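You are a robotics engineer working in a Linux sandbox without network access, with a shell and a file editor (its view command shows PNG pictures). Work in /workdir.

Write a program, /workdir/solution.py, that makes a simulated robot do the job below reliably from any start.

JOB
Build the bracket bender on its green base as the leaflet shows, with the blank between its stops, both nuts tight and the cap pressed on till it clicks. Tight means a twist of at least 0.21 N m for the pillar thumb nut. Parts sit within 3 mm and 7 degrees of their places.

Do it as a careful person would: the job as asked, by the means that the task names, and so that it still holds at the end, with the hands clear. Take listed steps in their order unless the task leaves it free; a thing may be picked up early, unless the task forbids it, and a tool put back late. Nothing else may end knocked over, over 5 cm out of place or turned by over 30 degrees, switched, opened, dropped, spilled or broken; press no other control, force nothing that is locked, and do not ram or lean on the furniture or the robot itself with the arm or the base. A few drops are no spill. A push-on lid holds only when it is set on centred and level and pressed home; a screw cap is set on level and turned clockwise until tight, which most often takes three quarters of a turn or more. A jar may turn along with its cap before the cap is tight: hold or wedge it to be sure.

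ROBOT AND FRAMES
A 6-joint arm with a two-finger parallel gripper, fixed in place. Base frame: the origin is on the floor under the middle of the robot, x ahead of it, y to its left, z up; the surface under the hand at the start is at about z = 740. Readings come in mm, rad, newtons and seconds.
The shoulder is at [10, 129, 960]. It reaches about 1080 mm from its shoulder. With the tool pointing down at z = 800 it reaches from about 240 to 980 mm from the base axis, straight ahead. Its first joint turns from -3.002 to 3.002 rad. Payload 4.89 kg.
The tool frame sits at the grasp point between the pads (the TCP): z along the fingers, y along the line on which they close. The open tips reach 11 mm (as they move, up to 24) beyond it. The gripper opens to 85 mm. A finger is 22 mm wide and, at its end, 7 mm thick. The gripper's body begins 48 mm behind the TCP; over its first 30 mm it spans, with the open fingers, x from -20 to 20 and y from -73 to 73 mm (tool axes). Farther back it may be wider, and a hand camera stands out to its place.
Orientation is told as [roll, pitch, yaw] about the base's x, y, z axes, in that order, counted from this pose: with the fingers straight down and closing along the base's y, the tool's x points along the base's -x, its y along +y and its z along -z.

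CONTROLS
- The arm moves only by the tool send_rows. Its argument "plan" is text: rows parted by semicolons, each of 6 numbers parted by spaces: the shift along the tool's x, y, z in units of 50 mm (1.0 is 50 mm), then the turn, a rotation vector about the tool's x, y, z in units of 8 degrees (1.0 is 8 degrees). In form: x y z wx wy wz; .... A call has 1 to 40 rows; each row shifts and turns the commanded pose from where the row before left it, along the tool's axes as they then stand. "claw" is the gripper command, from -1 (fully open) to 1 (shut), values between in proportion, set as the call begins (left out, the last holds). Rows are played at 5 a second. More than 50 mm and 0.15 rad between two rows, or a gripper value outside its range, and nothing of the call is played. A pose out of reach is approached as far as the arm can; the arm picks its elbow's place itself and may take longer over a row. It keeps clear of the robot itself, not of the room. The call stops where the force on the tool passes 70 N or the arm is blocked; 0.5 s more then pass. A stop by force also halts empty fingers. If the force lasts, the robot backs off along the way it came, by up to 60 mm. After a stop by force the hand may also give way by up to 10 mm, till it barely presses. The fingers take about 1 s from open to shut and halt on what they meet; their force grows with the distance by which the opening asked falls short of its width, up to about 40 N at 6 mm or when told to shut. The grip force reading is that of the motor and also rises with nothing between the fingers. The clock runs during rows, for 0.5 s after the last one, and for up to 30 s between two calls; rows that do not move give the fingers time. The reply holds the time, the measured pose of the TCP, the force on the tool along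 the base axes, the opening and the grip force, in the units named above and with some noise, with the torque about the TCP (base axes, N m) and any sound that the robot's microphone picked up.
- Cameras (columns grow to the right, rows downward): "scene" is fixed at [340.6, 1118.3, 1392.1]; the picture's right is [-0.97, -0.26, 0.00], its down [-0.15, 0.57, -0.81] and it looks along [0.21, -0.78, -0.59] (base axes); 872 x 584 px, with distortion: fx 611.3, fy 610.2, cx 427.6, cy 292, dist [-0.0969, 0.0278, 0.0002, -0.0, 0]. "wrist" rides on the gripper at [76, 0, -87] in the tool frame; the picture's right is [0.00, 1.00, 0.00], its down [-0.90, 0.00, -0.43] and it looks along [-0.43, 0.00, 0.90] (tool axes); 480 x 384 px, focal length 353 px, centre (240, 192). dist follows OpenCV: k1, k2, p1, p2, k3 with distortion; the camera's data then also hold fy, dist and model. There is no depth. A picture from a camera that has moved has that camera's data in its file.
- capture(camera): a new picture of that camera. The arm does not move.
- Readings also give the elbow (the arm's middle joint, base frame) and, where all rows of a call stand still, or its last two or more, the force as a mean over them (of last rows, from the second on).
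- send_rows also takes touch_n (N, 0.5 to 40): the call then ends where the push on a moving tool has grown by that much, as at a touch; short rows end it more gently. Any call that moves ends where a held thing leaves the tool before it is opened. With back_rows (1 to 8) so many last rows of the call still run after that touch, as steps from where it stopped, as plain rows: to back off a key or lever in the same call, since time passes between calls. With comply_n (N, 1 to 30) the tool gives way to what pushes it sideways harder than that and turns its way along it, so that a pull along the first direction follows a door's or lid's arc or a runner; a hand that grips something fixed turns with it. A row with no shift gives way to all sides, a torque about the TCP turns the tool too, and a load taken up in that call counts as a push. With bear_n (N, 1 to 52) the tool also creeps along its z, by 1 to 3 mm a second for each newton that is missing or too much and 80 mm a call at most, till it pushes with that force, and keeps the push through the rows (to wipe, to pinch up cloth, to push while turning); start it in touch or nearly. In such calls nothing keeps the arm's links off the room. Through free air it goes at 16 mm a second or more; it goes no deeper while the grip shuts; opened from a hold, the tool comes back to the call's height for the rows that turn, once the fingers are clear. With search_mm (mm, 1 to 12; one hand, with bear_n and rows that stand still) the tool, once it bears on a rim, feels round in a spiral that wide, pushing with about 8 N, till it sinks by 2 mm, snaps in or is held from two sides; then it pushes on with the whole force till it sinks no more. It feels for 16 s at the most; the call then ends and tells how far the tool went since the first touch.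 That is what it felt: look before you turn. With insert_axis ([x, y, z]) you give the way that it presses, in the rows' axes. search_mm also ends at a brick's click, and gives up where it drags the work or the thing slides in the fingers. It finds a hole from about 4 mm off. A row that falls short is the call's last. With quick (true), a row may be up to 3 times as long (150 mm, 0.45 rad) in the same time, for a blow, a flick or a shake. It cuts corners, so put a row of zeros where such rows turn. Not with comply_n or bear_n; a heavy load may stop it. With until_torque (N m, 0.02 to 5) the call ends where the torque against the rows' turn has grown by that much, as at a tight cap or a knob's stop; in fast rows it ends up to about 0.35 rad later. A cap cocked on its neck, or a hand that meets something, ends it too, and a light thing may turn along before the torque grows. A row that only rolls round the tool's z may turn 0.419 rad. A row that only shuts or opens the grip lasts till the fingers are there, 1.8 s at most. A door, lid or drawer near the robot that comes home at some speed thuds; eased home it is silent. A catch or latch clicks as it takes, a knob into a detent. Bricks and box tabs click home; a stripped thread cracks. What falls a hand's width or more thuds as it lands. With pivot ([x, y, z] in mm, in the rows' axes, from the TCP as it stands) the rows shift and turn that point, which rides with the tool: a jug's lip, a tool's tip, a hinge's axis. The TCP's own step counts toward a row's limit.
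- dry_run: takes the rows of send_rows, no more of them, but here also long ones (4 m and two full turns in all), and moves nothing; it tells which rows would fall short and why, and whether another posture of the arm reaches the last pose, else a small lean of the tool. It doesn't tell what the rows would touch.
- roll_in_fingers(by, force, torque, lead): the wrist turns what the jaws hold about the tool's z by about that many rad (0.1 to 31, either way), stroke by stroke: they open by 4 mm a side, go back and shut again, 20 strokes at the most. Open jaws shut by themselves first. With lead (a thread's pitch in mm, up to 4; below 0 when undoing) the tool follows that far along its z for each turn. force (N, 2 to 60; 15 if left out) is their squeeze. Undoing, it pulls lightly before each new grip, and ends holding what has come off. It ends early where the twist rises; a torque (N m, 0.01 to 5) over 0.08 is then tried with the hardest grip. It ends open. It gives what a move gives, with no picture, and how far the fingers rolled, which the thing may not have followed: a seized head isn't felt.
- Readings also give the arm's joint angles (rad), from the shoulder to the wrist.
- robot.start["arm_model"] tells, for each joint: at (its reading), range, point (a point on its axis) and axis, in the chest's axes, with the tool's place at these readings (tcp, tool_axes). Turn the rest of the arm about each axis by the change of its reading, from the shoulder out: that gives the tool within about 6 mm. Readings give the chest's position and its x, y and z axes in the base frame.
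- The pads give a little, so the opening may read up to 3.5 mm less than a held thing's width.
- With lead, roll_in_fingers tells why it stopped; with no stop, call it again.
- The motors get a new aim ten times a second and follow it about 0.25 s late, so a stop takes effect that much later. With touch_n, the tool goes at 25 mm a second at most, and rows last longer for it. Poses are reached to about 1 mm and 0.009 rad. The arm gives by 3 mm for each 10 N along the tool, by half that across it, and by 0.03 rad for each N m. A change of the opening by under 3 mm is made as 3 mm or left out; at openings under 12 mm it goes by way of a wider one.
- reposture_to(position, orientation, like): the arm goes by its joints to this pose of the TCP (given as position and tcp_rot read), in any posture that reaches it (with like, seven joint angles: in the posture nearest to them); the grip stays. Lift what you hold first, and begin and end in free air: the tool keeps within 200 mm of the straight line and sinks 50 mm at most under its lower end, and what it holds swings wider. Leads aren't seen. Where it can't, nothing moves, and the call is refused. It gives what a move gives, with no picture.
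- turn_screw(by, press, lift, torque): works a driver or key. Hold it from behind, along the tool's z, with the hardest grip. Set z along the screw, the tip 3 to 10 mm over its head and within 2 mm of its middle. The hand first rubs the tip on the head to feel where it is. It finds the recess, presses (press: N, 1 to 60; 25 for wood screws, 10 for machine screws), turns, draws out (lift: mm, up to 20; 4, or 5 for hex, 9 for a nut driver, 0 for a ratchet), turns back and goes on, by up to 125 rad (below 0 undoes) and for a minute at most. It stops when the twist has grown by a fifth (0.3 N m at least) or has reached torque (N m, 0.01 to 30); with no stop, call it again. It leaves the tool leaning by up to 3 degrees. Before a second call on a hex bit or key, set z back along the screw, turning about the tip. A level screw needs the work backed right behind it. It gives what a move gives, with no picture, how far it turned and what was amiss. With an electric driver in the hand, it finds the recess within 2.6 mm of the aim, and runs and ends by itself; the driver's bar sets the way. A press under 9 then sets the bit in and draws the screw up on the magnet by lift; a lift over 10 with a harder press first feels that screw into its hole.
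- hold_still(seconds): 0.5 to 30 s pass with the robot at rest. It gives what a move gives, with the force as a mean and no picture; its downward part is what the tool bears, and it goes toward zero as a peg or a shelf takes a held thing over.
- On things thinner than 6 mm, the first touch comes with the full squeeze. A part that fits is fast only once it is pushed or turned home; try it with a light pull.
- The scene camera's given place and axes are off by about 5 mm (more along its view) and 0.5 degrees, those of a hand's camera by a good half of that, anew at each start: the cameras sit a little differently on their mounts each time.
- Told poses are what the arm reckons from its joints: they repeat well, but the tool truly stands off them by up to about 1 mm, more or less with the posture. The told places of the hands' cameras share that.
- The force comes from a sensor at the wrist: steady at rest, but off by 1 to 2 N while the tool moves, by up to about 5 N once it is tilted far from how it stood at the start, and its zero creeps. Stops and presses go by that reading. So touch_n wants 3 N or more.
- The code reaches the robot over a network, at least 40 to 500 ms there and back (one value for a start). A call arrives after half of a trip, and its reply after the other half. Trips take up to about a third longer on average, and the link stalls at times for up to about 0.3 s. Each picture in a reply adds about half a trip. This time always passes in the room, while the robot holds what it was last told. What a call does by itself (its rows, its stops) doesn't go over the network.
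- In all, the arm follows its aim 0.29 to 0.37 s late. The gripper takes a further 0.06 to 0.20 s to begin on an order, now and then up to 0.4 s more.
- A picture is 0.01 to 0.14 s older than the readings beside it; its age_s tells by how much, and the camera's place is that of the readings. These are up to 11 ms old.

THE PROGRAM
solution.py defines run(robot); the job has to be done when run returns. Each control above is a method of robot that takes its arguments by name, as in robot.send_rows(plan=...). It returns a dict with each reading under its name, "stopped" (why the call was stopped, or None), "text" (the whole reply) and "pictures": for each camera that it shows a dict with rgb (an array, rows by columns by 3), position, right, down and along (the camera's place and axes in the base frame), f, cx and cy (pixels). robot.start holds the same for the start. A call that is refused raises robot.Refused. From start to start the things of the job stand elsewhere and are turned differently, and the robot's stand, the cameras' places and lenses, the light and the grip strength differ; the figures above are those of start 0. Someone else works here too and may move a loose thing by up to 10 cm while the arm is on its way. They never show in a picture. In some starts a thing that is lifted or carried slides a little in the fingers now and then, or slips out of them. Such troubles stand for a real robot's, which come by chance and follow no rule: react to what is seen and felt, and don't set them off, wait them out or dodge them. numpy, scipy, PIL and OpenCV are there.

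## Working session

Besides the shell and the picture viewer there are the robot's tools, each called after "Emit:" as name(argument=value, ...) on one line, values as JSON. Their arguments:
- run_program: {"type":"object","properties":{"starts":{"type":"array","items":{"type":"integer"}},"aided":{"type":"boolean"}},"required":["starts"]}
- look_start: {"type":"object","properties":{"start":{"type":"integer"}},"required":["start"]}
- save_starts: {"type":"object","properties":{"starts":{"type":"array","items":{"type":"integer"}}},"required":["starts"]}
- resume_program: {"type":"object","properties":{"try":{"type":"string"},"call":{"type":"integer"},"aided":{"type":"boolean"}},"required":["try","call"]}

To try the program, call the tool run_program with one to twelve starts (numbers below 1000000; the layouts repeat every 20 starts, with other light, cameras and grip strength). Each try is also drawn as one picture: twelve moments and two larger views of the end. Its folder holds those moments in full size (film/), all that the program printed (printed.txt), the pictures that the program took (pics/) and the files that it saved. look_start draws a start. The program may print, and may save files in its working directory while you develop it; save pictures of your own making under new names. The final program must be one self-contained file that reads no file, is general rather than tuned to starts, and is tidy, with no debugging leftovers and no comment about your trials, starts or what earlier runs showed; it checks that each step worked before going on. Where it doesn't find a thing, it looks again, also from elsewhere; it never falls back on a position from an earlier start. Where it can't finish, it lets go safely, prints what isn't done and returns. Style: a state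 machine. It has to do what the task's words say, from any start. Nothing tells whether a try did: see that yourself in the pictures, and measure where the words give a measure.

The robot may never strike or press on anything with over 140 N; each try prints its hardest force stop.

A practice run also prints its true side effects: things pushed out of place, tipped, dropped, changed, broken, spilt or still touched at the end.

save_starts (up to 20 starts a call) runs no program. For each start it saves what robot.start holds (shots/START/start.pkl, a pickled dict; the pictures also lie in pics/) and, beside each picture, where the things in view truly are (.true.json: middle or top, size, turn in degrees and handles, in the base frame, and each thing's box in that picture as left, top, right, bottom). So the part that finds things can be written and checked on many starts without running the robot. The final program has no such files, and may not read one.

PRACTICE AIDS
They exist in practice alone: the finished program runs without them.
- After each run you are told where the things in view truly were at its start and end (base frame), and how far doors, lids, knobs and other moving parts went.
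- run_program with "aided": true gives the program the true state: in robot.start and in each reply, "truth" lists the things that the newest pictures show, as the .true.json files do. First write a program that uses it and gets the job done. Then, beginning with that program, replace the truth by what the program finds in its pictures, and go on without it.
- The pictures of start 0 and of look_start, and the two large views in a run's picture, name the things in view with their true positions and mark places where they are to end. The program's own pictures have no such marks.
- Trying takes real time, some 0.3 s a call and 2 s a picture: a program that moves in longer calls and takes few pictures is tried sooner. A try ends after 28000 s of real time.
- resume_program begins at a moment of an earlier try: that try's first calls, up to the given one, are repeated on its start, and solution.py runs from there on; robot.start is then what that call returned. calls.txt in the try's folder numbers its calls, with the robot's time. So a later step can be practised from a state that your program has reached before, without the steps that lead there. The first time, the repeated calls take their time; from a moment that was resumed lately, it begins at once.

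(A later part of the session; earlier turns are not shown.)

```bash
cd /workdir && cat src/80_build.py
```

```text
# ---------------------------------------------------------------- the job

TIGHT, TWIST, PITCH = 0.21, 0.3, 1.25  # the thumb nuts: the least twist, the one aimed at, and their thread
TRIES = 14  # the troubles and detours that one step may take
DISTURBS = {DIE: DOWEL, BLANK: STOP, SEAT: BLANK, SPRING: BLANK, BUSH: PLATE}  # what a mishap with a part may move
PLAY = {PLATE: 1.9, BLANK: 2.5}  # how far the parts that nothing centres may lie off their places
STAND = {NUT: 11, CAP: 8.5}  # how high over their places these come to rest by themselves


def clicked(sounds):
    return "click" in sounds or "snap" in sounds


class Builder:
    """The state machine. Each state does one thing, checks it and returns the next state."""

    def __init__(self, robot):
        self.arm = Arm(robot)
        self.bench = Bench(self.arm)
        self.planner = Planner(self.bench)
        self.todo, self.troubles, self.hunts, self.redone = list(STEPS), 0, 0, 0
        self.part = self.grip = self.load = self.slant = self.landing = None
        self.ready, self.studied, self.taken, self.suspect = False, {}, False, None

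    @property
    def step(self):
        return self.todo[0]

    def run(self, state):
        while state:
            log("%s t=%.0f cpu=%.0f call=%d" % (state.__name__.upper(), self.arm.reply["time_s"], time.process_time(), LOG["calls"]), *([self.step.kind.name, self.step.x] if self.todo else []))  # dev
            snapshot(self, state)  # dev
            try:
                state = state()
            except Exception as trouble:  # a step that did not work, or a call that was refused
                print(f"{state.__name__}: {trouble}"[:110])
                log("TROUBLE", trouble)  # dev
                if not isinstance(trouble, Trouble): log("CRASH", traceback.format_exc())  # dev
                self.troubles += 1
                after = {self.set_aside: self.withdraw, self.withdraw: None}
                state = after.get(state, self.recover if self.troubles < TRIES else self.give_up)

    # Getting to know the bench

    def find_base(self):
        bench = self.bench
        if self.troubles:
            self.arm.go(turn(z=0.4 * (-1) ** self.troubles) @ hand_down(420, 0, TABLE_Z + 420))
        views = [bench.picture("scene"), bench.picture()]
        seeds = patches(BASE, views, (500, 150), 750, 1)
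        bench.boards = patches(DIE_BOARD, views, seeds[0].middle, 520, 2) if seeds else []
        if len(bench.boards) < 2:
            raise Trouble("the base and the two boards are not in sight")
        bench.base = seeds[0]
        view = bench.look(bench.base.pose[:3, 3], 440)
        for seed in patches(BASE, [view], bench.base.middle, 250, 1):
            bench.base = fit(slide(seed, [view], (16, 16, 0, 0, 0, 0.08)), [view], slack=(20, 20, 5, 0.02, 0.02, 0.5))
        if support(bench.base, [view]) < 0.4:
            raise Trouble("the green patch is not the base")
        return self.find_boards

    def find_boards(self):
        kinds = [DIE_BOARD, PUNCH_BOARD]
        for board in self.bench.boards:
            if not self.bench.seek_board(board, kinds):
                raise Trouble("a patch of wood is not one of the boards")
            kinds.remove(board.kind)
        return self.find_leaflet

    def find_leaflet(self):
        bench, back = self.bench, self.bench.backward()
        ahead = np.array([np.cos(back), np.sin(back), 0])
        bench.leaflet = next(laid(LEAFLET, LEAFLET.rests[0], bench.table + 2, [0]))
        upright = bench.leaflet.pose
        bench.leaflet.pose = shift(*bench.base.middle[:2] + 220 * ahead[:2]) @ turn(z=back) @ upright
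        view = bench.look(bench.leaflet.middle, 480, back, 0.25 * np.cross(ahead, UP)[:2])
        view.explain(bench.things(bench.leaflet), [])
        choices = [LEAFLET.at(turn(z=back + yaw) @ upright) for yaw in spread(-0.3, 0.3, 0.03)]
        for seed in itertools.islice(Relief([view], bench.leaflet.middle, 400, 3.5).peaks(choices), 1):
            leaflet = fit(slide(seed, [view], (10, 10, 0, 0, 0, 0.04)), [view])
            log("  leaflet", ps(leaflet), support(leaflet, [view]), apart(leaflet.pose, bench.leaflet.pose))  # dev
            if support(leaflet, [view]) > 0.3 and apart(leaflet.pose, bench.leaflet.pose) < 120:
                bench.leaflet = leaflet
        return self.adjust_camera

    def adjust_camera(self):
        bench, back = self.bench, self.bench.backward()
        ahead, left = turn(z=back)[:2, :2].T
        views = [bench.look(bench.base.pose[:3, 3], distance, back + yaw, swing) for distance, yaw, swing in (
            (240, 0, (0, 0)), (240, 1.4, (0, 0)), (240, -1.4, (0, 0)), (240, 0, 0.4 * ahead), (240, 0, -0.4 * ahead),
            (240, 0, 0.35 * left), (340, 0, (0, 0)))]
        found = calibrate(views, bench.base)
        offset = found and pads_offset(views)
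        if offset is None:
            raise Trouble("the base and the fingers are not clear in the pictures")
        bench.correction, bench.base = found
        self.arm.offset, self.arm.aim = self.arm.offset @ offset, self.arm.aim @ offset
        bench.table = bench.base.pose[2, 3] + BASE.shape.low[2]
        log("  base", ps(bench.base), bench.table)  # dev
        return self.find_parts

    def find_parts(self):
        for board in self.bench.boards:
            self.bench.scan(board.middle, [home[0] for home in HOMES[board.kind]])
        self.ready, self.troubles = True, 0
        return self.choose

    def hunt(self):
        """Looks for parts whose places are not known: where one was last, then all over the bench."""
        bench = self.bench
        home = next(board for board in bench.boards if any(entry[0] is self.step.kind for entry in HOMES[board.kind]))
        front = bench.base.middle - 220 * turn(z=bench.backward())[:3, 0]
        places = [home.middle, bench.base.middle, front, *(board.middle for board in bench.boards if board is not home)]
        places = ([] if self.part is None else [self.part.middle]) + places
        rounds, number = divmod(self.hunts, len(places))
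        if rounds > 1:
            return self.give_up
        self.hunts += 1
        doubtful = bench.scan(places[number], [step.kind for step in self.todo], twist=0.8 * rounds)
        if all(part.kind is not self.step.kind for part in bench.loose):
            bench.venture([guess for guess in doubtful if guess[0].kind is self.step.kind])
        return self.choose

    # One part

    def choose(self):
        """Picks the part for the next step, and a grip on it."""
        if not self.todo or self.troubles >= TRIES:
            return self.give_up if self.todo else self.finish
        parts = [part for part in self.bench.loose if part.kind is self.step.kind]
        if not parts or self.hunts < 2 and len(parts) < sum(step.kind is self.step.kind for step in self.todo):
            return self.hunt
        if self.suspect and not any(self.bench.base.near(part.middle, 5) for part in self.bench.loose):
            return self.audit
        for part in sorted(parts, key=lambda part: (round(lean(part.pose)), apart(part.pose, self.bench.base.pose))):
            self.part = part
            if part not in self.studied and (self.troubles or lean(part.pose) > 0.02):
                return self.study
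            plan = self.planner.plan(part, self.step)
            if plan:
                self.grip, self.load, self.slant = plan
                return self.aim
        return self.slide_out

    def slide_out(self):
        """Pushes or drags a part that the fingers cannot get round to a freer place."""
        arm, bench, part = self.arm, self.bench, self.part
        sliding = part in self.studied and self.planner.sliding(part)
        bench.loose.remove(part)
        if not sliding:
            raise Trouble(f"there is no room to grip the {part.kind.name}")
        tool, way, on_top = sliding
        log("  slide", ps(part), way, tool[:3, 3], on_top)  # dev
        bench.travel(shift(z=45) @ tool, width=0)
        if arm.creep(shift(z=-4 * on_top) @ tool, 4, 1.5) != on_top or arm.pose[2, 3] > tool[2, 3] + 5:
            raise Trouble(f"the {part.kind.name} is not where it was")
        if on_top:
            arm.bear(6 + 0.1 * part.shape.size, 5, way)
        else:
            arm.creep(shift(*way + 3 * unit(way)) @ tool, 8, way=-unit(way))
        arm.go(shift(z=45) @ arm.aim, exact=False)
        self.part = part.at(shift(*way) @ part.pose)
        bench.loose.append(self.part)
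        self.troubles, self.hunts = self.troubles + 1, 0
        return self.choose

    def study(self):
        """Takes a close look at a part that may lie or lean."""
        bench, part = self.bench, self.part
        views, others = bench.look_round(part.middle), bench.things(part)
        guesses = [settle(guess, views, others) for guess in (part, *bench.rivals(part))]
        for g, s in guesses: log("   rival", ps(g), s)  # dev
        best, _ = max(guesses, key=lambda guess: guess[1] - 0.2 * (not bench.may_rest(guess[0], part)))
        seen = polish(best, views, others)
        self.studied[part] = verdict(seen, views, others)
        log("  study", ps(seen), self.studied[part])  # dev
        [keep("study", v, others + [seen]) for v in views]  # dev
        if self.studied[part] < 0.3:
            bench.loose.remove(part)
            raise Trouble(f"the {part.kind.name} is not where it was")
        part.pose = seen.pose
        return self.choose

    def aim(self):
        """Looks at the part from just over its grip, and moves the grip to where the part really is."""
        bench, part, grip = self.bench, self.part, self.grip
        bench.travel(grip.tool @ shift(z=-60), width=min(85, grip.opening + 30))
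        view, others = bench.picture(), bench.things(part)
        seen = fit(part, [view], others, slack=(5, 5, 0.05, 0.001, 0.001, 0.2), reaches=(6, 4, 2.5, 1.5, 1.2))
        score = verdict(seen, [view], others)
        log("  aim", ps(seen), score, dp(part.pose, seen.pose))  # dev
        keep("aim", view, others + [seen])  # dev
        if score < min(0.35, 0.65 * self.studied.get(part, 1)):
            bench.loose.remove(part)
            raise Trouble(f"the {part.kind.name} is not where it was")
        change = seen.pose @ inverse(part.pose)
        self.grip, part.pose = grip._replace(tool=change @ grip.tool), seen.pose
        return self.take

    def take(self):
        arm, bench, part, (tool, width, opening, _) = self.arm, self.bench, self.part, self.grip
        arm.go(tool @ shift(z=-min(55, 8 + 2 * part.shape.size)), width=opening)
        bench.loose.remove(part)
        growth = tip_reach(width) - tip_reach(opening)
        scant = part.hull[:, 2].max() - carry(tool, [0, 0, tip_reach(width)])[2] < 2
        if arm.creep(tool @ shift(z=(growth + 3) * scant), 6, 2.5, tool[:3, 2]):
            log("  floor", dp(tool, arm.pose))  # dev
            if (inverse(tool) @ arm.pose)[2, 3] < -2.5:
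                raise Trouble(f"the fingers met something beside the {part.kind.name}")
            arm.play([arm.aim @ shift(z=-growth - 3.4), arm.aim @ shift(z=-growth - 0.4)])
        elif scant:
            arm.play([tool])
        log("  at", dp(tool, arm.pose), arm.width)  # dev
        x, _, z = (inverse(arm.pose) @ tool)[:3, 3]
        arm.set_width(0)
        log("  shut", arm.width, arm.reply["grip_force"], arm.reply["ft_force"])  # dev
        if not self.well_gripped():
            raise Trouble(f"the fingers did not shut on the {part.kind.name}")
        bench.load, self.taken = self.load.at(shift(x, 0, z) @ self.load.pose), True
        if arm.creep(shift(z=21) @ arm.aim, 25, 3):
            raise Trouble(f"the {part.kind.name} does not come up")
        log("  lifted", arm.width, arm.reply["ft_force"], arm.reply["ft_torque"])  # dev
        return self.bring if self.slant is None else self.park

    def holding(self):
        return self.bench.load is not None and self.arm.width > 1

    def well_gripped(self):
        squash = 8 if self.step.kind in (SPRING, CAP) else 4
        return -squash < self.arm.width - self.grip.width < 1.5

    def see_load(self, view):
        """Checks in a picture that the part is in the hand, and how it has sunk or swung there; returns the swing."""
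        bench, held, axes = self.bench, self.bench.carried(), view.tool[:3, :3]
        if not self.holding():
            raise Trouble(f"the {held.kind.name} has left the fingers")
        large, lower = held.shape.size > LARGE, held.at(shift(z=-5) @ held.pose)
        sunk = slide(lower, [view], (0, 0, 6, 0, 0, 0))
        swung = slide(lower, [view], (0, 0, 6, 0, 0.15 if large else 0.35, 0), axes=axes)
        tried = [(fit(guess, [view], (), (x, 0.1, z, 0.002, swing, 0.002), (3, 2, 1.5, 1.2), axes), doubt)
                 for guess, x, z, swing, doubt in ((held, 0.3, 0.02, 0.002, 0), (sunk, 0.05, 2, 0.002, 0.08),
                                                   (swung, 0.5 if large else 0.05, 2, 0.1, 0.16))]
        best = max(tried, key=lambda pair: support(pair[0], [view]) - pair[1] / (4 if large else 1))[0]
        for t, _ in tried: log("  load", "*" if t is best else " ", support(t, [view]), (t.middle - held.middle) @ axes, np.degrees(rotvec(inverse(view.tool) @ t.pose @ inverse(held.pose) @ view.tool)), self.arm.width)  # dev
        keep("load", view, bench.things() + [held])  # dev
        bench.load = held.at(inverse(view.tool) @ best.pose)
        return np.linalg.norm(rotvec(best.pose @ inverse(held.pose)))

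    def see_base(self, views, part):
        """Fits the base with all that is built on it, then the part that guides the present one, to close pictures."""
        bench = self.bench
        stack, others = bench.stack(part), bench.things(bench.base, *bench.built) + [part]
        slack = (0.7, 0.7, 0.05, 0.0003, 0.0003, 0.004)
        near, far = (fit(guess, views, others, slack, (2.5, 2, 1.5, 1.2))
                     for guess in (stack, slide(stack, views, (8, 8, 0, 0, 0, 0.05), others)))
        score, seen = max((support(near, views, others), near), (support(far, views, others) - 0.15, far),
                          key=lambda pair: pair[0])
        log("  stack", support(near, views, others), dp(stack.pose, near.pose), "far", support(far, views, others), dp(stack.pose, far.pose))  # dev
        if score < 0.4:
            raise Trouble("the base is not where it was")
        bench.move_base(seen.pose)
        for guide in (thing for thing in bench.built if thing.kind is self.step.on and thing is not part):
            others = bench.things(guide) + [part]
            seen = fit(guide, views, others, slack)
            log("  guide", guide.kind.name, support(seen, views, others), dp(guide.pose, seen.pose))  # dev
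            if support(seen, views, others) > 0.12:
                guide.pose = seen.pose

    def put_down(self):
        """Sets the part down on free table, at the planned lean or else as it can be done, and lets go of it."""
        arm, bench, width = self.arm, self.bench, max(self.arm.width, self.grip.width)
        for looked in (False, True):
            ways = [(slant, 3) for slant in (self.slant or 0.0, *bench.load.kind.rests)]
            ways.append((lean(DOWN @ bench.load.pose), 30))
            landing = next(filter(None, (self.planner.parking(bench.load, width, *way) for way in ways)), None)
            if landing is None:
                raise Trouble("there is no free table")
            (tool, short), rest = landing, bench.load.at(landing[0] @ bench.load.pose)
            above = shift(z=short + 20) @ tool
            bench.travel(above) if arm.miss(above) > 40 else arm.go(above)
            if not looked:
                self.see_load(bench.picture())
        touched = arm.creep(shift(z=short - 5) @ tool, 3, 0.8)
        log("  parked", touched, ps(rest), short, (arm.pose - tool)[:3, 3], arm.reply["ft_force"])  # dev
        arm.set_width(min(85, width + 14))
        self.part, bench.load, self.taken = rest, None, False
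        bench.loose.append(rest)
        arm.go(arm.aim @ shift(z=-50), exact=False)

    def park(self):
        """Puts the part where it can be gripped better."""
        self.put_down()
        self.troubles += 1
        return self.choose

    def bring(self):
        """Takes the part over its place and looks at both."""
        bench, step = self.bench, self.step
        landing = self.planner.fitting(bench.load, self.grip.width, step)
        if landing is None:
            return self.park
        tool, short = landing
        bench.travel(shift(z=step.entry - step.z + 15) @ tool)
        view = bench.picture()
        if self.see_load(view) > 0.08 or not self.well_gripped():
            return self.park
        self.see_base([view], bench.carried())
        place = min(self.planner.places(step), key=lambda pose: abs(pose - tool @ bench.load.pose)[:3, :3].sum())
        landing = self.planner.landing(bench.load, self.grip.width, [place], self.planner.spare(step))
        if landing is None:
            raise Trouble(f"the {step.kind.name} has slid too far in the fingers")
        self.part, self.landing = bench.load.at(place), landing
        return self.insert

    def insert(self):
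        """Lowers the part into its place, and feels for the way where it sticks."""
        arm, kind, (tool, short) = self.arm, self.step.kind, self.landing
        depth, rest = self.step.entry - self.step.z, STAND.get(kind, short + 2.5)
        arm.heard = ""
        arm.go(shift(z=depth + 13) @ tool)
        touched = arm.creep(shift(z=depth + 3) @ tool, 6, 2.5)
        log("  start", touched, dp(arm.aim, arm.pose))  # dev
        if not touched:
            arm.aim = arm.pose
            touched = arm.creep(shift(z=short or -2.5) @ tool, 8)
        log("  bottom", touched, (arm.pose - tool)[:3, 3], short, arm.reply["ft_force"])  # dev
        if touched and self.holding() and (arm.pose - tool)[2, 3] > (depth - 3 if kind in PLAY else rest):
            arm.bear(11, search_mm=4)
            log("  SEARCH", (arm.pose - tool)[:3, 3])  # dev
        highest = depth - 3 if kind in (SEAT, SPRING, WASHER) else min(depth - 3, rest + 3.5)
        if not self.holding() or (arm.pose - tool)[2, 3] > highest:
            raise Trouble(f"the {kind.name} does not go in")
        if kind is NUT and not touched:
            raise Trouble("the nut has missed its thread")
        return self.screw if kind is NUT else self.release

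    def screw(self):
        """Runs the nut down till the twist rises, and turns the open hand back."""
        arm, start = self.arm, self.arm.aim
        self.bench.load = None
        for _ in range(5):
            stopped = arm.call("roll_in_fingers", by=20, force=15, torque=TWIST, lead=PITCH)
            log("  roll", arm.pose[:3, 3], arm.width, arm.reply["fingers rolled"], stopped, arm.reply["ft_torque"])  # dev
            if stopped:
                break
        if abs(arm.posture(arm.pose)[2]) > 2:
            arm.go(shift(*(arm.pose - start)[:3, 3]) @ start)
        return self.try_nut

    def try_nut(self):
        """Measures the twist that the nut holds against a slow turn; a weak grip is allowed a smaller margin."""
        arm, proof = self.arm, TIGHT + (0.04 if self.troubles < 2 else 0.015)
        arm.set_width(0)
        log("  before", arm.reply["ft_torque"], arm.reply["grip_force"], arm.width); start = arm.aim  # dev
        stopped = arm.play([arm.aim @ turn(z=0.012 * k) for k in range(1, 41)], until_torque=proof)
        log("  try", stopped, arm.width, arm.reply["ft_torque"], dp(start, arm.pose))  # dev
        arm.set_width(self.grip.width + 10)
        if not stopped or "torque" not in stopped:
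            raise Trouble("the nut is not tight yet")
        arm.go(shift(z=45) @ arm.aim, exact=False)
        return self.check

    def press(self):
        """Pushes the cap home with the shut finger tips."""
        arm = self.arm
        top = carry(self.planner.places(self.step)[0], [0, 0, CAP.height + tip_reach(0)])
        top = hand_down(*top, heading(arm.aim @ DOWN))
        arm.go(shift(z=25) @ top, width=0)
        touched = arm.creep(shift(z=-3) @ top, 6)
        log("  cap top", touched, (arm.pose - top)[:3, 3])  # dev
        for force in (15, 25, 35):
            if touched and not clicked(arm.heard):
                arm.bear(force, 2)
                log("  cap pressed", force, arm.heard, (arm.pose - top)[:3, 3])  # dev
        arm.go(shift(z=30) @ top, exact=False)
        self.taken = touched
        if not clicked(arm.heard):
            raise Trouble("the cap did not click")
        return self.check

    def release(self):
        self.arm.set_width(self.grip.width + 7)
        self.bench.load = None
        self.arm.go(self.arm.aim @ shift(z=-45), exact=False)
        return self.press if self.step.kind is CAP else self.check

    def judge(self, step, views):
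        """A step's part as the pictures show it, in its place or stuck near it, and whether it is in its place."""
        others, kind = self.bench.things(), step.kind
        place = kind.at(self.planner.places(step)[0])
        play = 1.0 if kind in PLAY else 0.3

        def fitted(guess, rise, tilt):
            guess = fit(guess, views, others, slack=(play, play, rise, tilt, tilt, 0.02))
            return verdict(guess, views, others), guess

        low, level = fitted(place, 0.3, 0.002)
        if kind in PLAY:
            score, slid = fitted(slide(place, views, (5, 5, 0, 0, 0, 0.05), others), 0.3, 0.002)
            low, level = (score, slid) if score > low + 0.08 else (low, level)
        above = slide(place.at(shift(z=22) @ place.pose), views, (0, 0, 22, 0, 0, 0), others)
        high, raised = max((fitted(guess, 3, 0.05) for guess in (level, above)), key=lambda pair: pair[0])
        off = np.linalg.norm((level.hull - place.hull)[:, :2], axis=1).max()
        log("  check", kind.name, low, dp(place.pose, level.pose), "off", off, "raised", high, dp(place.pose, raised.pose), (raised.hull - place.hull)[:, 2].max())  # dev
        [keep("check", v, others + [level]) for v in views]  # dev
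        if high > max(0.4, low + 0.06) and (raised.hull - place.hull)[:, 2].max() > 3.8:
            return raised, False
        if low < 0.35:
            return None, False
        return level.at(shift(z=(place.middle - level.middle)[2]) @ level.pose), off < PLAY.get(kind, np.inf)

    def check(self):
        """Looks whether the part sits in its place, and from two sides if the first picture leaves a doubt."""
        arm, bench = self.arm, self.bench
        tool, width = shift(z=15) @ arm.aim, min(85, self.grip.width + 40)
        arm.go(tool, width=width if bench.room(tool, width) > 3 else None)
        views = [bench.picture()]
        self.see_base(views, self.part)
        part, seated = self.judge(self.step, views)
        if not seated:
            views = bench.look_round(self.part.middle)
            self.see_base(views, self.part)
            part, seated = self.judge(self.step, views)
        if not seated:
            raise Trouble(f"the {self.step.kind.name} is not in its place")
        return self.tick_off(part)

    def tick_off(self, part):
        self.bench.built.insert(STEPS.index(self.todo.pop(0)), part)
        self.part, self.taken, self.troubles, self.hunts = None, False, 0, 0
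        self.suspect = BLANK if self.suspect is BLANK else None
        return self.choose

    # Trouble and the end

    def recover(self):
        """Gets the hand clear after a step that did not work; a part that it still holds gets another try."""
        arm, bench = self.arm, self.bench
        self.studied = {}
        if not self.ready:
            return self.find_base
        if self.taken and self.redone < 4:
            self.suspect = DISTURBS.get(self.step.kind)
        if self.holding() and not arm.creep(shift(z=self.clearance()) @ arm.aim, 20, 4) and self.holding():
            if self.slant is None and self.troubles % 2 and bench.load.shape.size < LARGE:
                bench.seek_base()
                return self.bring
            self.put_down()
            return self.review
        if bench.load is not None:
            self.part, bench.load = bench.carried(), None
        self.clear_hand()
        self.hunts = 0
        return self.review if self.taken else self.choose

    def clearance(self):
        """How far the hand has to rise for a part in it to come off the pillars."""
        return max(5, self.bench.base.hull[:, 2].max() + 10 - self.bench.carried().hull[:, 2].min())

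    def clear_hand(self):
        arm = self.arm
        if arm.reply["grip_force"] > 5:
            arm.set_width(min(85, arm.width + 7))
        arm.go(arm.unfolded(arm.aim @ shift(z=-np.clip(self.bench.table + 200 - arm.aim[2, 3], 5, 45))), exact=False)

    def review(self):
        """Looks whether the base has been moved, and whether a part that was let go is in its place after all."""
        bench, step = self.bench, self.step
        bench.seek_base()
        part, seated = self.judge(step, bench.look_round(step.kind.at(self.planner.places(step)[0]).middle))
        if part is not None and step.kind in (NUT, CAP) and (inverse(bench.base.pose) @ part.pose)[2, 3] < step.z + 10:
            self.part = part
            return self.press if step.kind is CAP else self.regrip
        if seated:
            return self.tick_off(part)
        if part is not None:
            bench.loose.append(part)
        self.taken = False
        return self.choose

    def audit(self):
        """Looks whether the parts that a mishap may have moved are in their places; else their steps are done again."""
        bench, kind, self.suspect = self.bench, self.suspect, None
        for step, part in list(zip((step for step in STEPS if step not in self.todo), bench.built)):
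            if step.kind is kind:
                views, number = bench.look_round(part.middle), bench.built.index(part)
                self.see_base(views, part)
                bench.built.remove(part)
                seen, seated = self.judge(step, views)
                if seated:
                    bench.built.insert(number, seen)
                else:
                    print(f"audit: the {kind.name} is no longer in its place")
                    self.redone += 1
                    self.todo = sorted([step, *self.todo], key=STEPS.index)
                    bench.loose += [seen] if seen else []
        return self.choose

    def regrip(self):
        """Feels whether a nut that seems to be on its thread is there."""
        grips = self.planner.grips(self.part, side_grips(self.part, 0))
        if not grips:
            raise Trouble("there is no room to grip the nut")
        self.grip = grips[0][0]
        self.bench.travel(shift(z=35) @ self.grip.tool, width=self.grip.opening)
        if self.arm.creep(self.grip.tool, 6, 2.5):
            raise Trouble("the fingers do not get round the nut")
        self.arm.set_width(0)
        self.taken = self.well_gripped()
        if not self.taken:
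            raise Trouble("the nut is not on its thread")
        return self.screw

    def give_up(self):
        print("Not done:", ", ".join(step.kind.name for step in self.todo))
        return self.set_aside if self.holding() else self.withdraw

    def set_aside(self):
        self.arm.creep(shift(z=self.clearance()) @ self.arm.aim, 20, 4)
        self.put_down()
        return self.withdraw

    def withdraw(self):
        self.clear_hand()

    def finish(self):
        self.arm.go(shift(z=80) @ self.arm.aim, exact=False)
        print("The bender is built: both nuts are tight and the cap has clicked.")


def run(robot):
    resumed = restore(robot)  # dev
    if resumed: return resumed[0].run(resumed[1])  # dev
    builder = Builder(robot)
    builder.run(builder.find_base)
```

```bash
cd /workdir && cat src/60_bench.py
```

```text
# ---------------------------------------------------------------- the bench

WRIST_ROOM = np.array([80, 80, 98])  # round each of the wrist's corners


@functools.cache
def hand_points(width):
    """Points on the hand in the tool frame, and the room that each of them is to be given."""
    points = np.vstack([carry(pose, FINGER.hull) for pose in finger_poses(width)] + [PALM.hull])
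    back = tip_reach(width) - points[:, 2]
    cell = np.select([back < 25, back < 70], [2.5, 6.0], 11.0)[:, None]
    kept = np.unique(np.c_[np.round(points / cell), cell], axis=0, return_index=True)[1]
    return points[kept], np.clip(0.06 * (back[kept] - 15), 0, 8)


class Bench:
    """What stands on the table, as far as the cameras have shown it, and how the hand gets about in it."""

    def __init__(self, arm):
        self.arm, self.correction, self.table = arm, np.eye(4), TABLE_Z
        self.base, self.leaflet, self.boards, self.loose, self.built = None, None, [], [], []
        self.guessed = []  # the poses at which parts were accepted in doubt
        self.load = None  # the part in the hand, with its pose in the tool frame

    def things(self, *without):
        every = [self.base, self.leaflet, *self.boards, *self.loose, *self.built]
        return [thing for thing in every if thing is not None and thing not in without]

    def homes(self, *boards):
        """The parts where the boards offer them."""
        return [kind.at(board.pose @ shift(*home))
                for board in boards or self.boards for kind, *home in HOMES[board.kind]]

    def stack(self, *without):
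        """The base and all that is built on it, as one thing."""
        return Thing(Stack([self.base, *(part for part in self.built if part not in without)]), self.base.pose)

    def move_base(self, pose):
        change = pose @ inverse(self.base.pose)
        for thing in [self.base, *self.built]:
            thing.pose = change @ thing.pose

    def carried(self):
        """The part in the hand, where it is now."""
        return self.load.at(self.arm.pose @ self.load.pose)

    def backward(self):
        """The level heading that leads from the robot's side of the base to the leaflet's."""
        x, y, _ = self.base.middle - self.arm.shoulder
        along = self.boards[0].middle - self.boards[1].middle
        return np.arctan2(y, x) + wrap(np.arctan2(along[0], -along[1]) - np.arctan2(y, x), np.pi)

    def allows(self, tool):
        """Whether the arm reaches this pose with its wrist clear of the things and of the room round them."""
        if not self.arm.reaches(tool):
            return False
        points, corners = self.landmarks(), self.arm.posture(tool)[3]
        outline = cv2.convexHull(np.float32(np.vstack([self.arm.shoulder, points])[:, :2]))
        return (all(cv2.pointPolygonTest(outline, (x, y), True) > -150 for x, y, _ in corners)
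                and self.clears_wrist(tool))

    def clears_wrist(self, tool):
        corners = self.arm.posture(tool)[3]
        gaps = np.linalg.norm(self.landmarks()[:, None] - corners, axis=2).min(0)
        return (corners[:, 2].min() > self.table + 130 and (gaps > WRIST_ROOM).all()
                and (self.leaflet is None or self.leaflet.distance(corners).min() > 80))

    def landmarks(self):
        """A few points on each thing."""
        return np.vstack([carry(thing.pose, thing.shape.points[::7]) for thing in self.things()])

    def room(self, tool, width, *without):
        """The least gap between the hand and the things, counted up to 10 mm."""
        points, wanted = hand_points(round(width))
        points = carry(tool, points)
        gap = min(10.0, (points[:, 2] - self.table - wanted).min())
        for thing in self.things(*without):
            if thing.near(tool[:3, 3], 230):
                local = carry(inverse(thing.pose), points)
                close = ((local > thing.shape.low - 25) & (local < thing.shape.high + 25)).all(1)
                if close.any():
                    gap = min(gap, (thing.shape.distance(local[close]) - wanted[close]).min()
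                              - (6 if thing.kind is LEAFLET else 0))
        return gap

    def stations(self, start, goal, width):
        """The two poses over a start and a goal between which the hand and its load pass over everything."""
        hanging = 30 if self.load is None else 27 + 0.9 * self.load.shape.size
        for height in self.table + np.ptp(BASE.shape.hull[:, 2]) + 15 + hanging + np.arange(0, 260, 40):
            ends = [self.arm.unfolded(shift(z=max(0, height - pose[2, 3])) @ pose) for pose in (start, goal)]
            if all(self.room(pose, width) > 4 and self.clears_wrist(pose) for pose in self.arm.between(*ends)):
                break
        return ends

    def travel(self, goal, width=None):
        """Takes the tool to a pose over the top of the things; the fingers take a new opening on the way."""
        start, end = self.stations(self.arm.aim, goal, max(self.arm.width, width or 0))
        if width is not None and start[2, 3] > self.arm.aim[2, 3] + 5:
            self.arm.go(start, exact=False)
        self.arm.go(start, end, goal, width=width)

    def picture(self, camera="wrist"):
        picture = self.arm.robot.capture(camera=camera)["pictures"][camera]
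        if camera == "wrist":
            self.arm.anchor(picture["position"])
        return View(picture, self.arm.pose, self.arm.width, self.correction if camera == "wrist" else np.eye(4))

    def look(self, point, distance, yaw=None, swing=(0, 0)):
        """A picture of a point from about this far; the hand leans or turns more where it has to."""
        outward = unit(np.append((point - self.arm.shoulder)[:2], 0))
        yaws = ([] if yaw is None else [yaw]) + [np.arctan2(outward[1], outward[0])]
        for further, extra, yaw in itertools.product((0, 40, 80, 140, 220), (0, 0.25, 0.5, 0.75, -0.3), yaws):
            tool = turn(*np.cross(outward, UP) * extra) @ turn(*swing) @ turn(z=yaw) @ DOWN
            tool = shift(*point - carry(tool, EYE + (distance + further) * GAZE)) @ tool
            if self.allows(tool) and self.room(tool, 85) > 9 and self.room(shift(z=-15) @ tool, 85) > 0:
                self.travel(tool, width=None if self.load else 85)
                break
        else: log("  no place to look from", point)  # dev
        return self.picture()

    def look_round(self, point):
        """Close pictures of a point from two sides."""
        return [self.look(point, 185, self.backward() + side) for side in (-0.9, 0.9)]

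    def seek_base(self):
        """Finds the base again, with all that is built on it."""
        view = self.look(self.base.middle, 400, self.backward())
        view.screens += [self.carried()] if self.load else []
        stack = self.stack()
        turns = [stack.at(shift(*-stack.middle[:2]) @ nudged(stack.pose, np.r_[0, 0, 0, 0, 0, yaw], stack.middle))
                 for yaw in spread(-0.6, 0.6, 0.05)]
        seeds = [stack, *itertools.islice(Relief([view], stack.middle, 260, 2.0).peaks(turns), 3)]
        best = max((fit(slide(seed, [view], (5, 5, 0, 0, 0, 0.04)), [view], slack=SLIDING) for seed in seeds),
                   key=lambda guess: support(guess, [view]))
        log("  seek base", support(best, [view]), dp(stack.pose, best.pose))  # dev
        keep("seek", view, self.things())  # dev
        if support(best, [view]) < 0.42:
            raise Trouble("the base is not in sight")
        self.move_base(best.pose)

    def seek_board(self, board, kinds):
        """Finds a board, of one of these kinds, near where it is thought to be; tells whether it did."""
        view = self.look(board.pose[:3, 3], 440)
        seeds = patches(DIE_BOARD, [view], board.middle, 260, 1)
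        score, seen = best_board(seeds[0], view, kinds) if seeds else (0, None)
        log("  board", ps(seen) if seen else None, score)  # dev
        if score > 0.5:
            board.shape, board.pose, board.kind = seen.shape, seen.pose, seen.kind
        return score > 0.5

    def may_rest(self, part, *without):
        """Whether a part could be there: on something, and neither in nor under anything."""
        near = [thing for thing in self.things(*without) if thing.near(part.middle, part.shape.size + 20)]
        under = part.hull - 3 * UP
        over = np.append(part.middle[:2], part.hull[:, 2].max()) + np.outer(np.arange(20), UP)
        _, along, before = carry(inverse(self.leaflet.pose), part.middle)
        return (self.arm.clears_body(part.middle) and (before > 0 or abs(along) > LEAFLET.shape.high[1] + 15)
                and part.sunk_in(near) < 0.12 and part.hull[:, 2].min() > self.table - 3
                and all(thing.distance(over).min() > 0 for thing in near if thing in self.loose)
                and (under[:, 2].min() < self.table or any(thing.distance(under).min() < 1 for thing in near)))

    def floors(self, centre, radius):
        """The heights of the level faces round a place on which a part may have come to rest."""
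        tops = [self.table, self.table + BOARD_TOP] + [self.base.pose[2, 3]] * int(self.base.near(centre, radius))
        tops += [thing.pose[2, 3] + thing.kind.height for thing in self.things()
                 if thing.kind in (DIE, BLANK, PLATE) and thing.near(centre, radius)]
        return [top for k, top in enumerate(tops) if all(abs(top - other) > 2.5 for other in tops[:k])]

    def rivals(self, part):
        """The other ways in which a part might rest where it is seen."""
        kind, middle = part.kind, part.middle
        for slant, floor in itertools.product(kind.rests, self.floors(middle, 40)):
            lying = 0.1 < slant < 3
            rolls = np.arange(6 if kind.period and lying else 1) * np.pi / 6
            yaws = heading(part.pose, 2) + np.array([0, np.pi]) if lying else [heading(part.pose)]
            for thing, yaw in itertools.product(laid(kind, slant, floor, rolls), yaws):
                rival = thing.at(shift(*middle[:2]) @ turn(z=yaw) @ thing.pose)
                if abs(rival.middle[2] - middle[2]) < 7 and self.may_rest(rival, part):
                    yield rival

    def accept(self, guesses, missing, views, least):
        """Takes the best of some (part, verdict) pairs for the missing kinds as loose parts."""
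        for part, score in sorted(guesses, key=lambda guess: -guess[1]):
            wanted = least - (0.12 if part.shape.size > LARGE else 0)
            if (score > wanted and part.kind in missing and self.may_rest(part)
                    and verdict(part, views, self.things(), True) > wanted):
                if score < 0.7:
                    part = polish(part, [view for view in views if view.covers(part.middle, 0)], self.things())
                log("  found", ps(part), score)  # dev
                self.loose.append(part)
                missing.remove(part.kind)
                for view in views:
                    view.explain([part], self.things())

    def search(self, missing, expected, views, centre, radius, least):
        """Looks in these pictures for parts of the missing kinds, first where they are expected, then all round.

        Parts with a verdict over the least become loose parts. Returns the doubtful guesses, the best first.
        """
        views = [view for view in views if view.covers(centre, radius)]
        for view in views:
            view.explain(self.things(), self.things())
        guesses = [settle(part, views, self.things(), True) for part in expected if part.kind in missing]
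        self.accept(guesses, missing, views, least)
        floors = self.floors(centre, min(radius, 100))[:None if self.built or len(views) < 3 else 3]
        for step, rolls in ((1.0, 2), (1.7, 6)):
            relief = Relief(views, centre, radius, step)
            for kind, floor in itertools.product(dict.fromkeys(missing), floors):
                for slant in kind.rests if step == 1 or kind.shape.size > 15 else ():
                    peaks = relief.peaks(resting(kind, slant, floor, step, rolls))
                    likely = (part for part in peaks if self.may_rest(part) and has_colour(part, views))
                    guesses += [settle(part, views, self.things(), True) for part in itertools.islice(likely, 3)]
            self.accept(guesses, missing, views, least)
        log("  doubtful", [(round(float(s), 2), ps(g)) for g, s in sorted(guesses, key=lambda p: -p[1]) if g.kind in missing and self.may_rest(g)][:4]) if missing else 0  # dev
        return [(part, score) for part, score in sorted(guesses, key=lambda guess: -guess[1]) if score > 0.15
                and verdict(part, views, self.things(), True) > (0.18 if part.shape.size > LARGE else 0.25)]

    def scan(self, centre, needed, twist=0.0):
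        """Takes pictures round a place to find the needed parts; returns what a closer look left in doubt."""
        yaw = self.backward() + twist
        frame = shift(*centre[:2], self.table + 10) @ turn(z=yaw)
        views = [self.look(carry(frame, [x, y, 0]), 290, yaw)
                 for x, y in ((-130, -75), (-40, -75), (50, -75), (50, 75), (-40, 75), (-130, 75))]
        expected = []
        for board in self.boards:
            if apart(board.pose, frame) < 150:
                level = board.at(shift(*board.pose[:2, 3], self.table) @ turn(z=heading(board.pose)))
                board.pose = fit(slide(level, views, (8, 8, 0, 0, 0, 0.03), self.loose), views, self.loose).pose
                log("  board", ps(board), support(board, views, self.loose))  # dev
                if support(board, views, self.loose) < 0.25 and self.seek_board(board, [board.kind]):
                    board.pose = fit(slide(board, views, (5, 5, 0, 0, 0, 0.02), self.loose), views, self.loose).pose
                expected += self.homes(board)
        for part in list(self.loose):
            if apart(part.pose, frame) < 150 and settle(part, views, self.things(part))[1] < 0.3:
                log("  gone", ps(part))  # dev
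                self.loose.remove(part)
        [keep("scan", v, self.things()) for v in views]  # dev
        missing = list((collections.Counter(needed) - collections.Counter(p.kind for p in self.loose)).elements())
        visited, doubtful = [], []
        for part, _ in self.search(missing, expected, views, frame[:3, 3], 240, 0.56):
            if (part.kind in missing and len(visited) < 2 + 2 * len(missing) and self.may_rest(part)
                    and all(apart(part.pose, pose) > 20 for pose in visited)):
                visited.append(part.pose)
                close = self.look_round(part.middle)
                log(" close look at", ps(part))  # dev
                [keep("close", v, self.things() + [part]) for v in close]  # dev
                doubtful += self.search(missing, [part], close, part.middle, 40 + part.shape.size, 0.5)
                if part.kind in missing and self.may_rest(part):
                    leaning = tumbled(part.kind, close, part.middle, self.things())
                    log("  tumbled", [(round(float(s), 2), ps(g)) for g, s in sorted(leaning, key=lambda p: -p[1]) if self.may_rest(g)][:3])  # dev
                    self.accept(leaning, missing, close, 0.54)
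                    doubtful += [(guess, score - 0.1 * (guess.shape.size < LARGE)) for guess, score in leaning]
        return doubtful

    def venture(self, guesses):
        """Takes the best of some doubtful guesses as a loose part; one that was tried before counts less."""
        rated = [(part, score - 0.05 * sum(apart(part.pose, pose) < 35 for pose in self.guessed))
                 for part, score in guesses if self.may_rest(part)]
        for part, score in sorted(rated, key=lambda guess: -guess[1])[:1]:
            if score > 0.3:
                log("  venture", ps(part), score)  # dev
                self.loose.append(part)
                self.guessed.append(part.pose)
```

```bash
cd /workdir && cat src/70_grips.py
```

```text
# ---------------------------------------------------------------- grips

Step = collections.namedtuple("Step", "kind on x z entry")
"""A part's place: along the thing that locates it, and over the base's top; entry: the height at which it is guided."""

STEPS = [Step(kind, on, side * x, z, entry) for kind, on, x, z, entry in (
    (DOWEL, BASE, DOWEL_X, -12, 0), (DIE, BASE, 0, 0, 18), (STOP, DIE, STOP_X, 12, 24), (BLANK, DIE, 0, 24, 39),
    (SEAT, BASE, PILLAR_X, 0, 90), (SPRING, BASE, PILLAR_X, 4.9, 90), (PLATE, BASE, 0, 49.5, 90),
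    (BUSH, BASE, PILLAR_X, 49.5, 90), (PUNCH, PLATE, 0, 28.5, 61.5), (WASHER, BASE, PILLAR_X, 70, 90),
    (NUT, BASE, PILLAR_X, 73.6, 90), (CAP, PUNCH, 0, 70.8, 82.5)) for side in (BOTH if x else [0])]

Grip = collections.namedtuple("Grip", "tool width opening room")
GAP = 0.8  # the least room for a finger
MOST_LEAN = 1.1  # of the hand
TILTS = np.radians([0, 15, 25, 35, 45, 55])  # of the hand against a part's axis, to stand the part up
SWINGS = np.radians([0, -15, 15, -30, 30, 45])  # of the hand against the vertical, to lay a part down


def spins(kind):
    return np.arange(0, 2 * np.pi - 0.01, kind.period or np.pi / 12)


def between_pads(frame, tool, width):
    """The heights on a part's axis that lie between the pads."""
    heights = np.arange(-40, 90, 0.25)
    x, _, z = carry(inverse(tool) @ frame, np.outer(heights, UP)).T
    return heights[(abs(x) < 11) & (z < tip_reach(width)) & (z > tip_reach(width) - 37)]


def holds(kind, frame, tool, width):
    """Whether enough of a part lies between the pads."""
    if abs(frame[:3, 2] @ tool[:3, 1]) > 0.9:
        return carry(inverse(tool) @ frame, [0, 0, 0])[2] < tip_reach(width) - 1
    low, high = max(kind.band[0], 0), kind.band[1]
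    if abs(frame[2, 2]) < 0.7 and len(between_pads(frame, shift(z=2) @ tool, width)) == 0:
        return False
    heights = between_pads(frame, tool, width)
    return 0.25 * ((heights >= low) & (heights <= high)).sum() >= min(4.5, 0.5 * (high - low - 1))


def side_grips(part, tilt, aside=0.0):
    """Tool poses that hold a part by its sides at this angle to its axis; each with a frame, width and load's pose."""
    kind, floor = part.kind, part.hull[:, 2].min()
    ends = [np.eye(4)] + ([shift(z=kind.height) @ turn(y=np.pi)] if kind in EITHER_WAY_UP else [])
    for pose in (part.pose @ end for end in ends):
        lying = abs(pose[2, 2]) < 0.7
        if kind.period:
            sides = [(k * np.pi / 2, kind.widths[k % 2]) for k in range(4) if k % 2 < len(kind.widths)]
        else:
            sides = [(np.arctan2(pose[2, 1], pose[2, 0]) + spin, kind.widths[0]) for spin in spins(kind)]
        for (spin, width), offset in itertools.product(sides, kind.offsets):
            frame = pose @ turn(z=spin) @ shift(x=offset)
            tool = (frame @ shift(z=np.mean(kind.band)) @ turn(y=tilt) @ DOWN
                    @ shift(aside, 0, min(8, width / 2) - tip_reach(width)))
            if lean(tool @ DOWN) > MOST_LEAN or abs(tool[2, 1]) > 0.65:
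                continue
            if lying:
                corners = carry(tool, [[x, y * (width / 2 + 10), tip_reach(width)] for x in (-11, 11) for y in BOTH])
                tool = shift(z=max(0, floor + GAP - corners[:, 2].min())) @ tool
            heights = between_pads(frame, tool, width)
            for deeper in () if len(heights) == 0 else range(-6, 16, 3) if lying else [0]:
                start = (min if abs(tilt) > 2.2 else max)(kind.band[0], kind.band[1] - np.ptp(heights)) - deeper
                yield shift(*frame[:3, 2] * (start - heights[0])) @ tool, frame, width, pose if kind.period else frame


def end_grips(part):
    """Tool poses that hold a lying round part by its ends; each with its frame, width and load's pose."""
    kind, floor = part.kind, part.hull[:, 2].min()
    frame = part.pose @ turn(z=np.arctan2(part.pose[2, 1], part.pose[2, 0]))
    for side, aside, swing in itertools.product(BOTH, (0, -4, 4, -8, 8), (0, -0.2, 0.2, -0.4, 0.4)):
        tips = hand_down(*part.middle, heading(frame, 2) + side * np.pi / 2) @ turn(y=swing) @ shift(x=aside)
        height = max(floor + GAP + 11 * abs(np.sin(swing)), part.middle[2] - 8)
        yield shift(z=height - tips[2, 3]) @ tips @ shift(z=-tip_reach(kind.height)), frame, kind.height, frame


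def skewed(part, yaw):
    """A lying part as the closing fingers may turn it, about its middle or one of its ends."""
    for share, side in itertools.product((0.5, 0.15, 0.85), BOTH):
        pivot = carry(part.pose, [0, 0, share * part.kind.height])
        yield part.at(nudged(part.pose, np.r_[0, 0, 0, 0, 0, side * yaw], pivot))


class Planner:
    """Chooses how to take a part and how to put it down."""

    def __init__(self, bench):
        self.bench, self.arm = bench, bench.arm

    def merit(self, tool, room):
        return min(room, 4) - 0.4 * abs(self.arm.posture(tool)[2]) - 8 * abs(tool[2, 1])

    def grips(self, part, candidates):
        """Those of the candidate grips for which there is room, the best first; each with its load."""
        found = []
        for tool, frame, width, pose in candidates:
            if not holds(part.kind, frame, tool, width) or not self.bench.allows(tool):
                continue
            for opening in np.minimum(width + np.array([14, 9, 5]), 85):
                lifted = tool
                for _ in range(3):
                    room = min(self.bench.room(lifted, w, part) for w in (width, opening))
                    if room >= GAP - 0.05:
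                        break
                    lifted = shift(z=GAP - room) @ lifted
                above = [lifted @ shift(z=-back) for back in (12, 30, 60)]
                approach = [shift(z=2) @ lifted, *above]
                margin = GAP if lean(tool @ DOWN) < 0.25 else 2.2
                if (room >= GAP - 0.05 and holds(part.kind, frame, lifted, width) and self.bench.allows(above[-1])
                        and part.distance(carry(lifted, hand_points(round(opening))[0])).min() > 1.2
                        and all(self.bench.room(pose, opening, part) > margin for pose in approach)):
                    room = self.bench.room(above[0], opening, part) + min(room, 2)
                    overhang = np.linalg.norm((carry(lifted, [0, 0, tip_reach(width) - 4]) - part.middle)[:2])
                    merit = (self.merit(lifted, room) + 0.2 * (opening - width) - 0.5 * (lifted - tool)[2, 3]
                             - 0.15 * overhang)
                    found.append((merit, Grip(lifted, width, opening, room), part.at(inverse(lifted) @ pose)))
                    break
        return [pair[1:] for pair in sorted(found, key=lambda entry: -entry[0])]

    def landing(self, load, width, goals, spare=0.0):
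        """The best tool pose that puts a load on one of the goals, and how far above that the hand has to stop."""
        found = []
        for goal in goals:
            tool = goal @ inverse(load.pose)
            if lean(tool @ DOWN) > MOST_LEAN or not all(self.bench.allows(shift(z=up) @ tool) for up in (0, 110)):
                continue
            short = 0.0
            while short <= spare:
                room = min(self.bench.room(shift(z=short) @ tool, w) for w in (width, width + 7))
                if room >= 0.45:
                    above = min(self.bench.room(shift(z=short + up) @ tool, width + 7) for up in (10, 25, 50, 100))
                    if above >= 0.45:
                        found.append((self.merit(tool, room + above) - short, tool, short))
                    break
                short += max(0.5, 0.5 - room)
        return max(found, key=lambda entry: entry[0])[1:] if found else None

    def places(self, step):
        """The poses in which a step's part is in its place."""
        base = self.bench.base.pose
        guide = next((thing.pose for thing in self.bench.built if thing.kind is step.on), base)
        x, y, _ = carry(inverse(base) @ guide, [step.x, 0, 0])
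        place = base @ shift(x, y, step.z) @ turn(z=wrap(heading(guide) - heading(base), np.pi))
        return [place @ turn(z=spin) for spin in spins(step.kind)]

    def fitting(self, load, width, step):
        """The landing that puts a load in its place."""
        return self.landing(load, width, self.places(step), self.spare(step))

    def spare(self, step):
        """How far over its place a part may be let go."""
        return min(step.entry - step.z - 5, 34)

    def parking(self, load, width, slant, spare=0.0):
        """The landing that puts a load on free table at this lean; the thin blank goes on its rails."""
        bench, kind = self.bench, load.kind
        if kind is BLANK:
            rails = [home.pose @ turn(z=spin) for home in bench.homes() if home.kind is kind for spin in spins(kind)]
            return self.landing(load, width, rails, spare)
        rests = []
        for rest in laid(kind, slant, bench.table, np.arange(4) * np.pi / 2):
            tool = rest.pose @ inverse(load.pose)
            lowest = carry(tool, hand_points(round(width))[0])[:, 2].min()
            if lean(tool @ DOWN) <= MOST_LEAN and lowest + spare > bench.table + 0.4:
                rests.append(rest.pose)
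        for spot in self.free_spots(kind) if rests else ():
            outward = np.arctan2(*(spot - self.arm.shoulder)[1::-1])
            yaws = [-2, -1.57, -1.15, 1.15, 1.57, 2] if np.sin(slant) > 0.5 else np.arange(12) * np.pi / 6
            frames = [shift(*spot[:2]) @ turn(z=outward + yaw) for yaw in yaws]
            frames = [frame for frame in frames if np.sin(slant) <= 0.5 or self.approachable(frame)]
            landing = self.landing(load, width, [frame @ rest for frame in frames for rest in rests], spare)
            if landing:
                return landing

    def approachable(self, frame):
        """Whether the hand could come at a part that lies along this frame's x, to stand it up."""
        tool = frame @ shift(z=self.bench.table + 35) @ turn(y=0.8) @ DOWN
        return all(self.bench.allows(pose) and self.bench.room(pose, 44) > 3 for pose in (tool, tool @ shift(z=-60)))

    def free_spots(self, kind):
        """Places before the base with room for a part, the freest first."""
        bench, size = self.bench, kind.shape.size
        frame = shift(*bench.base.middle[:2], bench.table + 5) @ turn(z=bench.backward())
        spots = carry(frame, [[-x, y, 0] for x in (200, 240, 165) for y in (0, -60, 60, -120, 120)])
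        spots = spots[np.linalg.norm((spots - self.arm.shoulder)[:, :2], axis=1) > BODY + 55]
        free = np.min([thing.distance(spots) for thing in bench.things()], 0).clip(0, 70 + size)
        return [spots[k] for k in np.argsort(-free, kind="stable")[:5] if free[k] > size + 8]

    def ways_out(self, part):
        """The level shifts that take a hemmed-in part to freer places, the best first."""
        side = spread(-100 - part.shape.size, 100 + part.shape.size, 3)
        grid = np.array(list(itertools.product(side, side, (4, 12, 22)))) + [*part.middle[:2], part.hull[:, 2].min()]
        walls = grid[np.min([thing.distance(grid) for thing in self.bench.things(part)], 0) < 0]
        walls[:, 2] = part.middle[2]

        def gap(way):
            return part.distance(walls - way).min(initial=1)

        def crowding(way):
            return 1 + np.exp(-part.distance(walls - way) / 9).sum()

        lengths = (8, 15) if part.shape.size > LARGE else (8, 15, 25, 40, 55, 75)
        yaws = heading(self.bench.base.pose) + np.radians(range(0, 360, 10))
        ways = [length * turn(z=yaw)[:3, 0] for length in lengths for yaw in yaws]
        ways = [way for way in ways if crowding(way) < 0.9 * crowding(0) and self.arm.clears_body(part.middle + 2 * way)
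                and all(gap(share * way) > gap(0) - 1.5 for share in np.linspace(0.15, 1, 7))]
        return sorted(ways, key=lambda way: np.log(crowding(way)) + 0.01 * np.linalg.norm(way))

    def sliding(self, part):
        """How the shut fingers can slide a hemmed-in part out: from where, which way, and whether from its top."""
        bench, hull, tips = self.bench, part.hull, hand_points(0)[0]
        top = hull[hull[:, 2] > hull[:, 2].max() - 1.5]
        top = top[np.argsort(np.linalg.norm(top - part.middle, axis=1))][::1 + len(top) // 5]
        foot = np.append(part.middle[:2], hull[:, 2].min() + 2.5)
        rolling = np.cross(part.pose[:3, 2], UP) * (not part.kind.period)
        for way, tilt, yaw in itertools.product(self.ways_out(part), (0, 0.1, -0.1), np.radians([90, -90, 0, 180])):
            hand, starts = turn(*tilt * unit(way)) @ hand_down(0, 0, tip_reach(0), np.arctan2(way[1], way[0]) + yaw), []
            for aside in np.outer([0, -4, 4, -8, 8], np.cross(unit(way), UP)):
                behind = (shift(*foot + aside - back * unit(way)) @ hand for back in itertools.count(8, 2))
                starts.append((next(tool for tool in behind if part.distance(carry(tool, tips)).min() > 2), False))
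            starts += [(shift(*spot) @ hand, True) for spot in top if abs(way @ rolling) < 10]
            for tool, on_top in starts:
                path = [shift(*share * way) @ tool for share in np.linspace(0, 1.05, 6)] + [shift(z=40) @ tool]
                if all(bench.room(pose, 0, part) > 1.2 and bench.allows(pose) for pose in path):
                    return tool, way, on_top

    def options(self, part):
        """The ways to deal with a part, the best first: a lean at which to park it, or None, and the grips for that."""
        yield None, side_grips(part, 0)
        slant = min(lean(part.pose), np.pi - lean(part.pose) if part.kind in EITHER_WAY_UP else np.pi)
        for aside, tilt in itertools.product((0, -7, 7), sorted(TILTS, key=lambda tilt: abs(tilt - slant / 2))):
            yield 0.0, itertools.chain(*(side_grips(part, side * tilt, aside) for side in (BOTH if tilt else [0])))
        for rest in (rest for rest in part.kind.rests if 1 < rest < 2):
            for tilt in rest + SWINGS:
                yield rest, itertools.chain(*(side_grips(part, side * tilt) for side in BOTH))
            if not part.kind.period and abs(slant - np.pi / 2) < 0.1:
                yield rest, end_grips(part)
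                yield rest, itertools.chain(*map(end_grips, skewed(part, 0.3)))
                for yaw in (0.3, 0.6):
                    yield rest, itertools.chain(*(side_grips(askew, side * rest)
                                                  for askew in skewed(part, yaw) for side in BOTH))
        if slant > 3:
            yield np.pi, side_grips(part, np.pi)

    def plan(self, part, step):
        """A grip and its load, and the lean at which the part is to be parked first, or None if it needn't be."""
        for slant, candidates in self.options(part):
            for grip, load in self.grips(part, candidates)[:12]:
                if slant is None:
                    landing = self.fitting(load, grip.width, step)
                else:
                    landing = self.parking(load, grip.width, slant, 0.5 if slant else 0)
                if landing and self.arm.can(grip.tool, landing[0]):
                    log("  plan", ps(part), "slant", slant, "open", grip.opening, "room", grip.room, "lean", np.degrees(lean(grip.tool @ DOWN)), np.degrees(lean(landing[0] @ DOWN)), "short", landing[1], "load", load.pose[:3, 3])  # dev
                    return grip, load, slant
```

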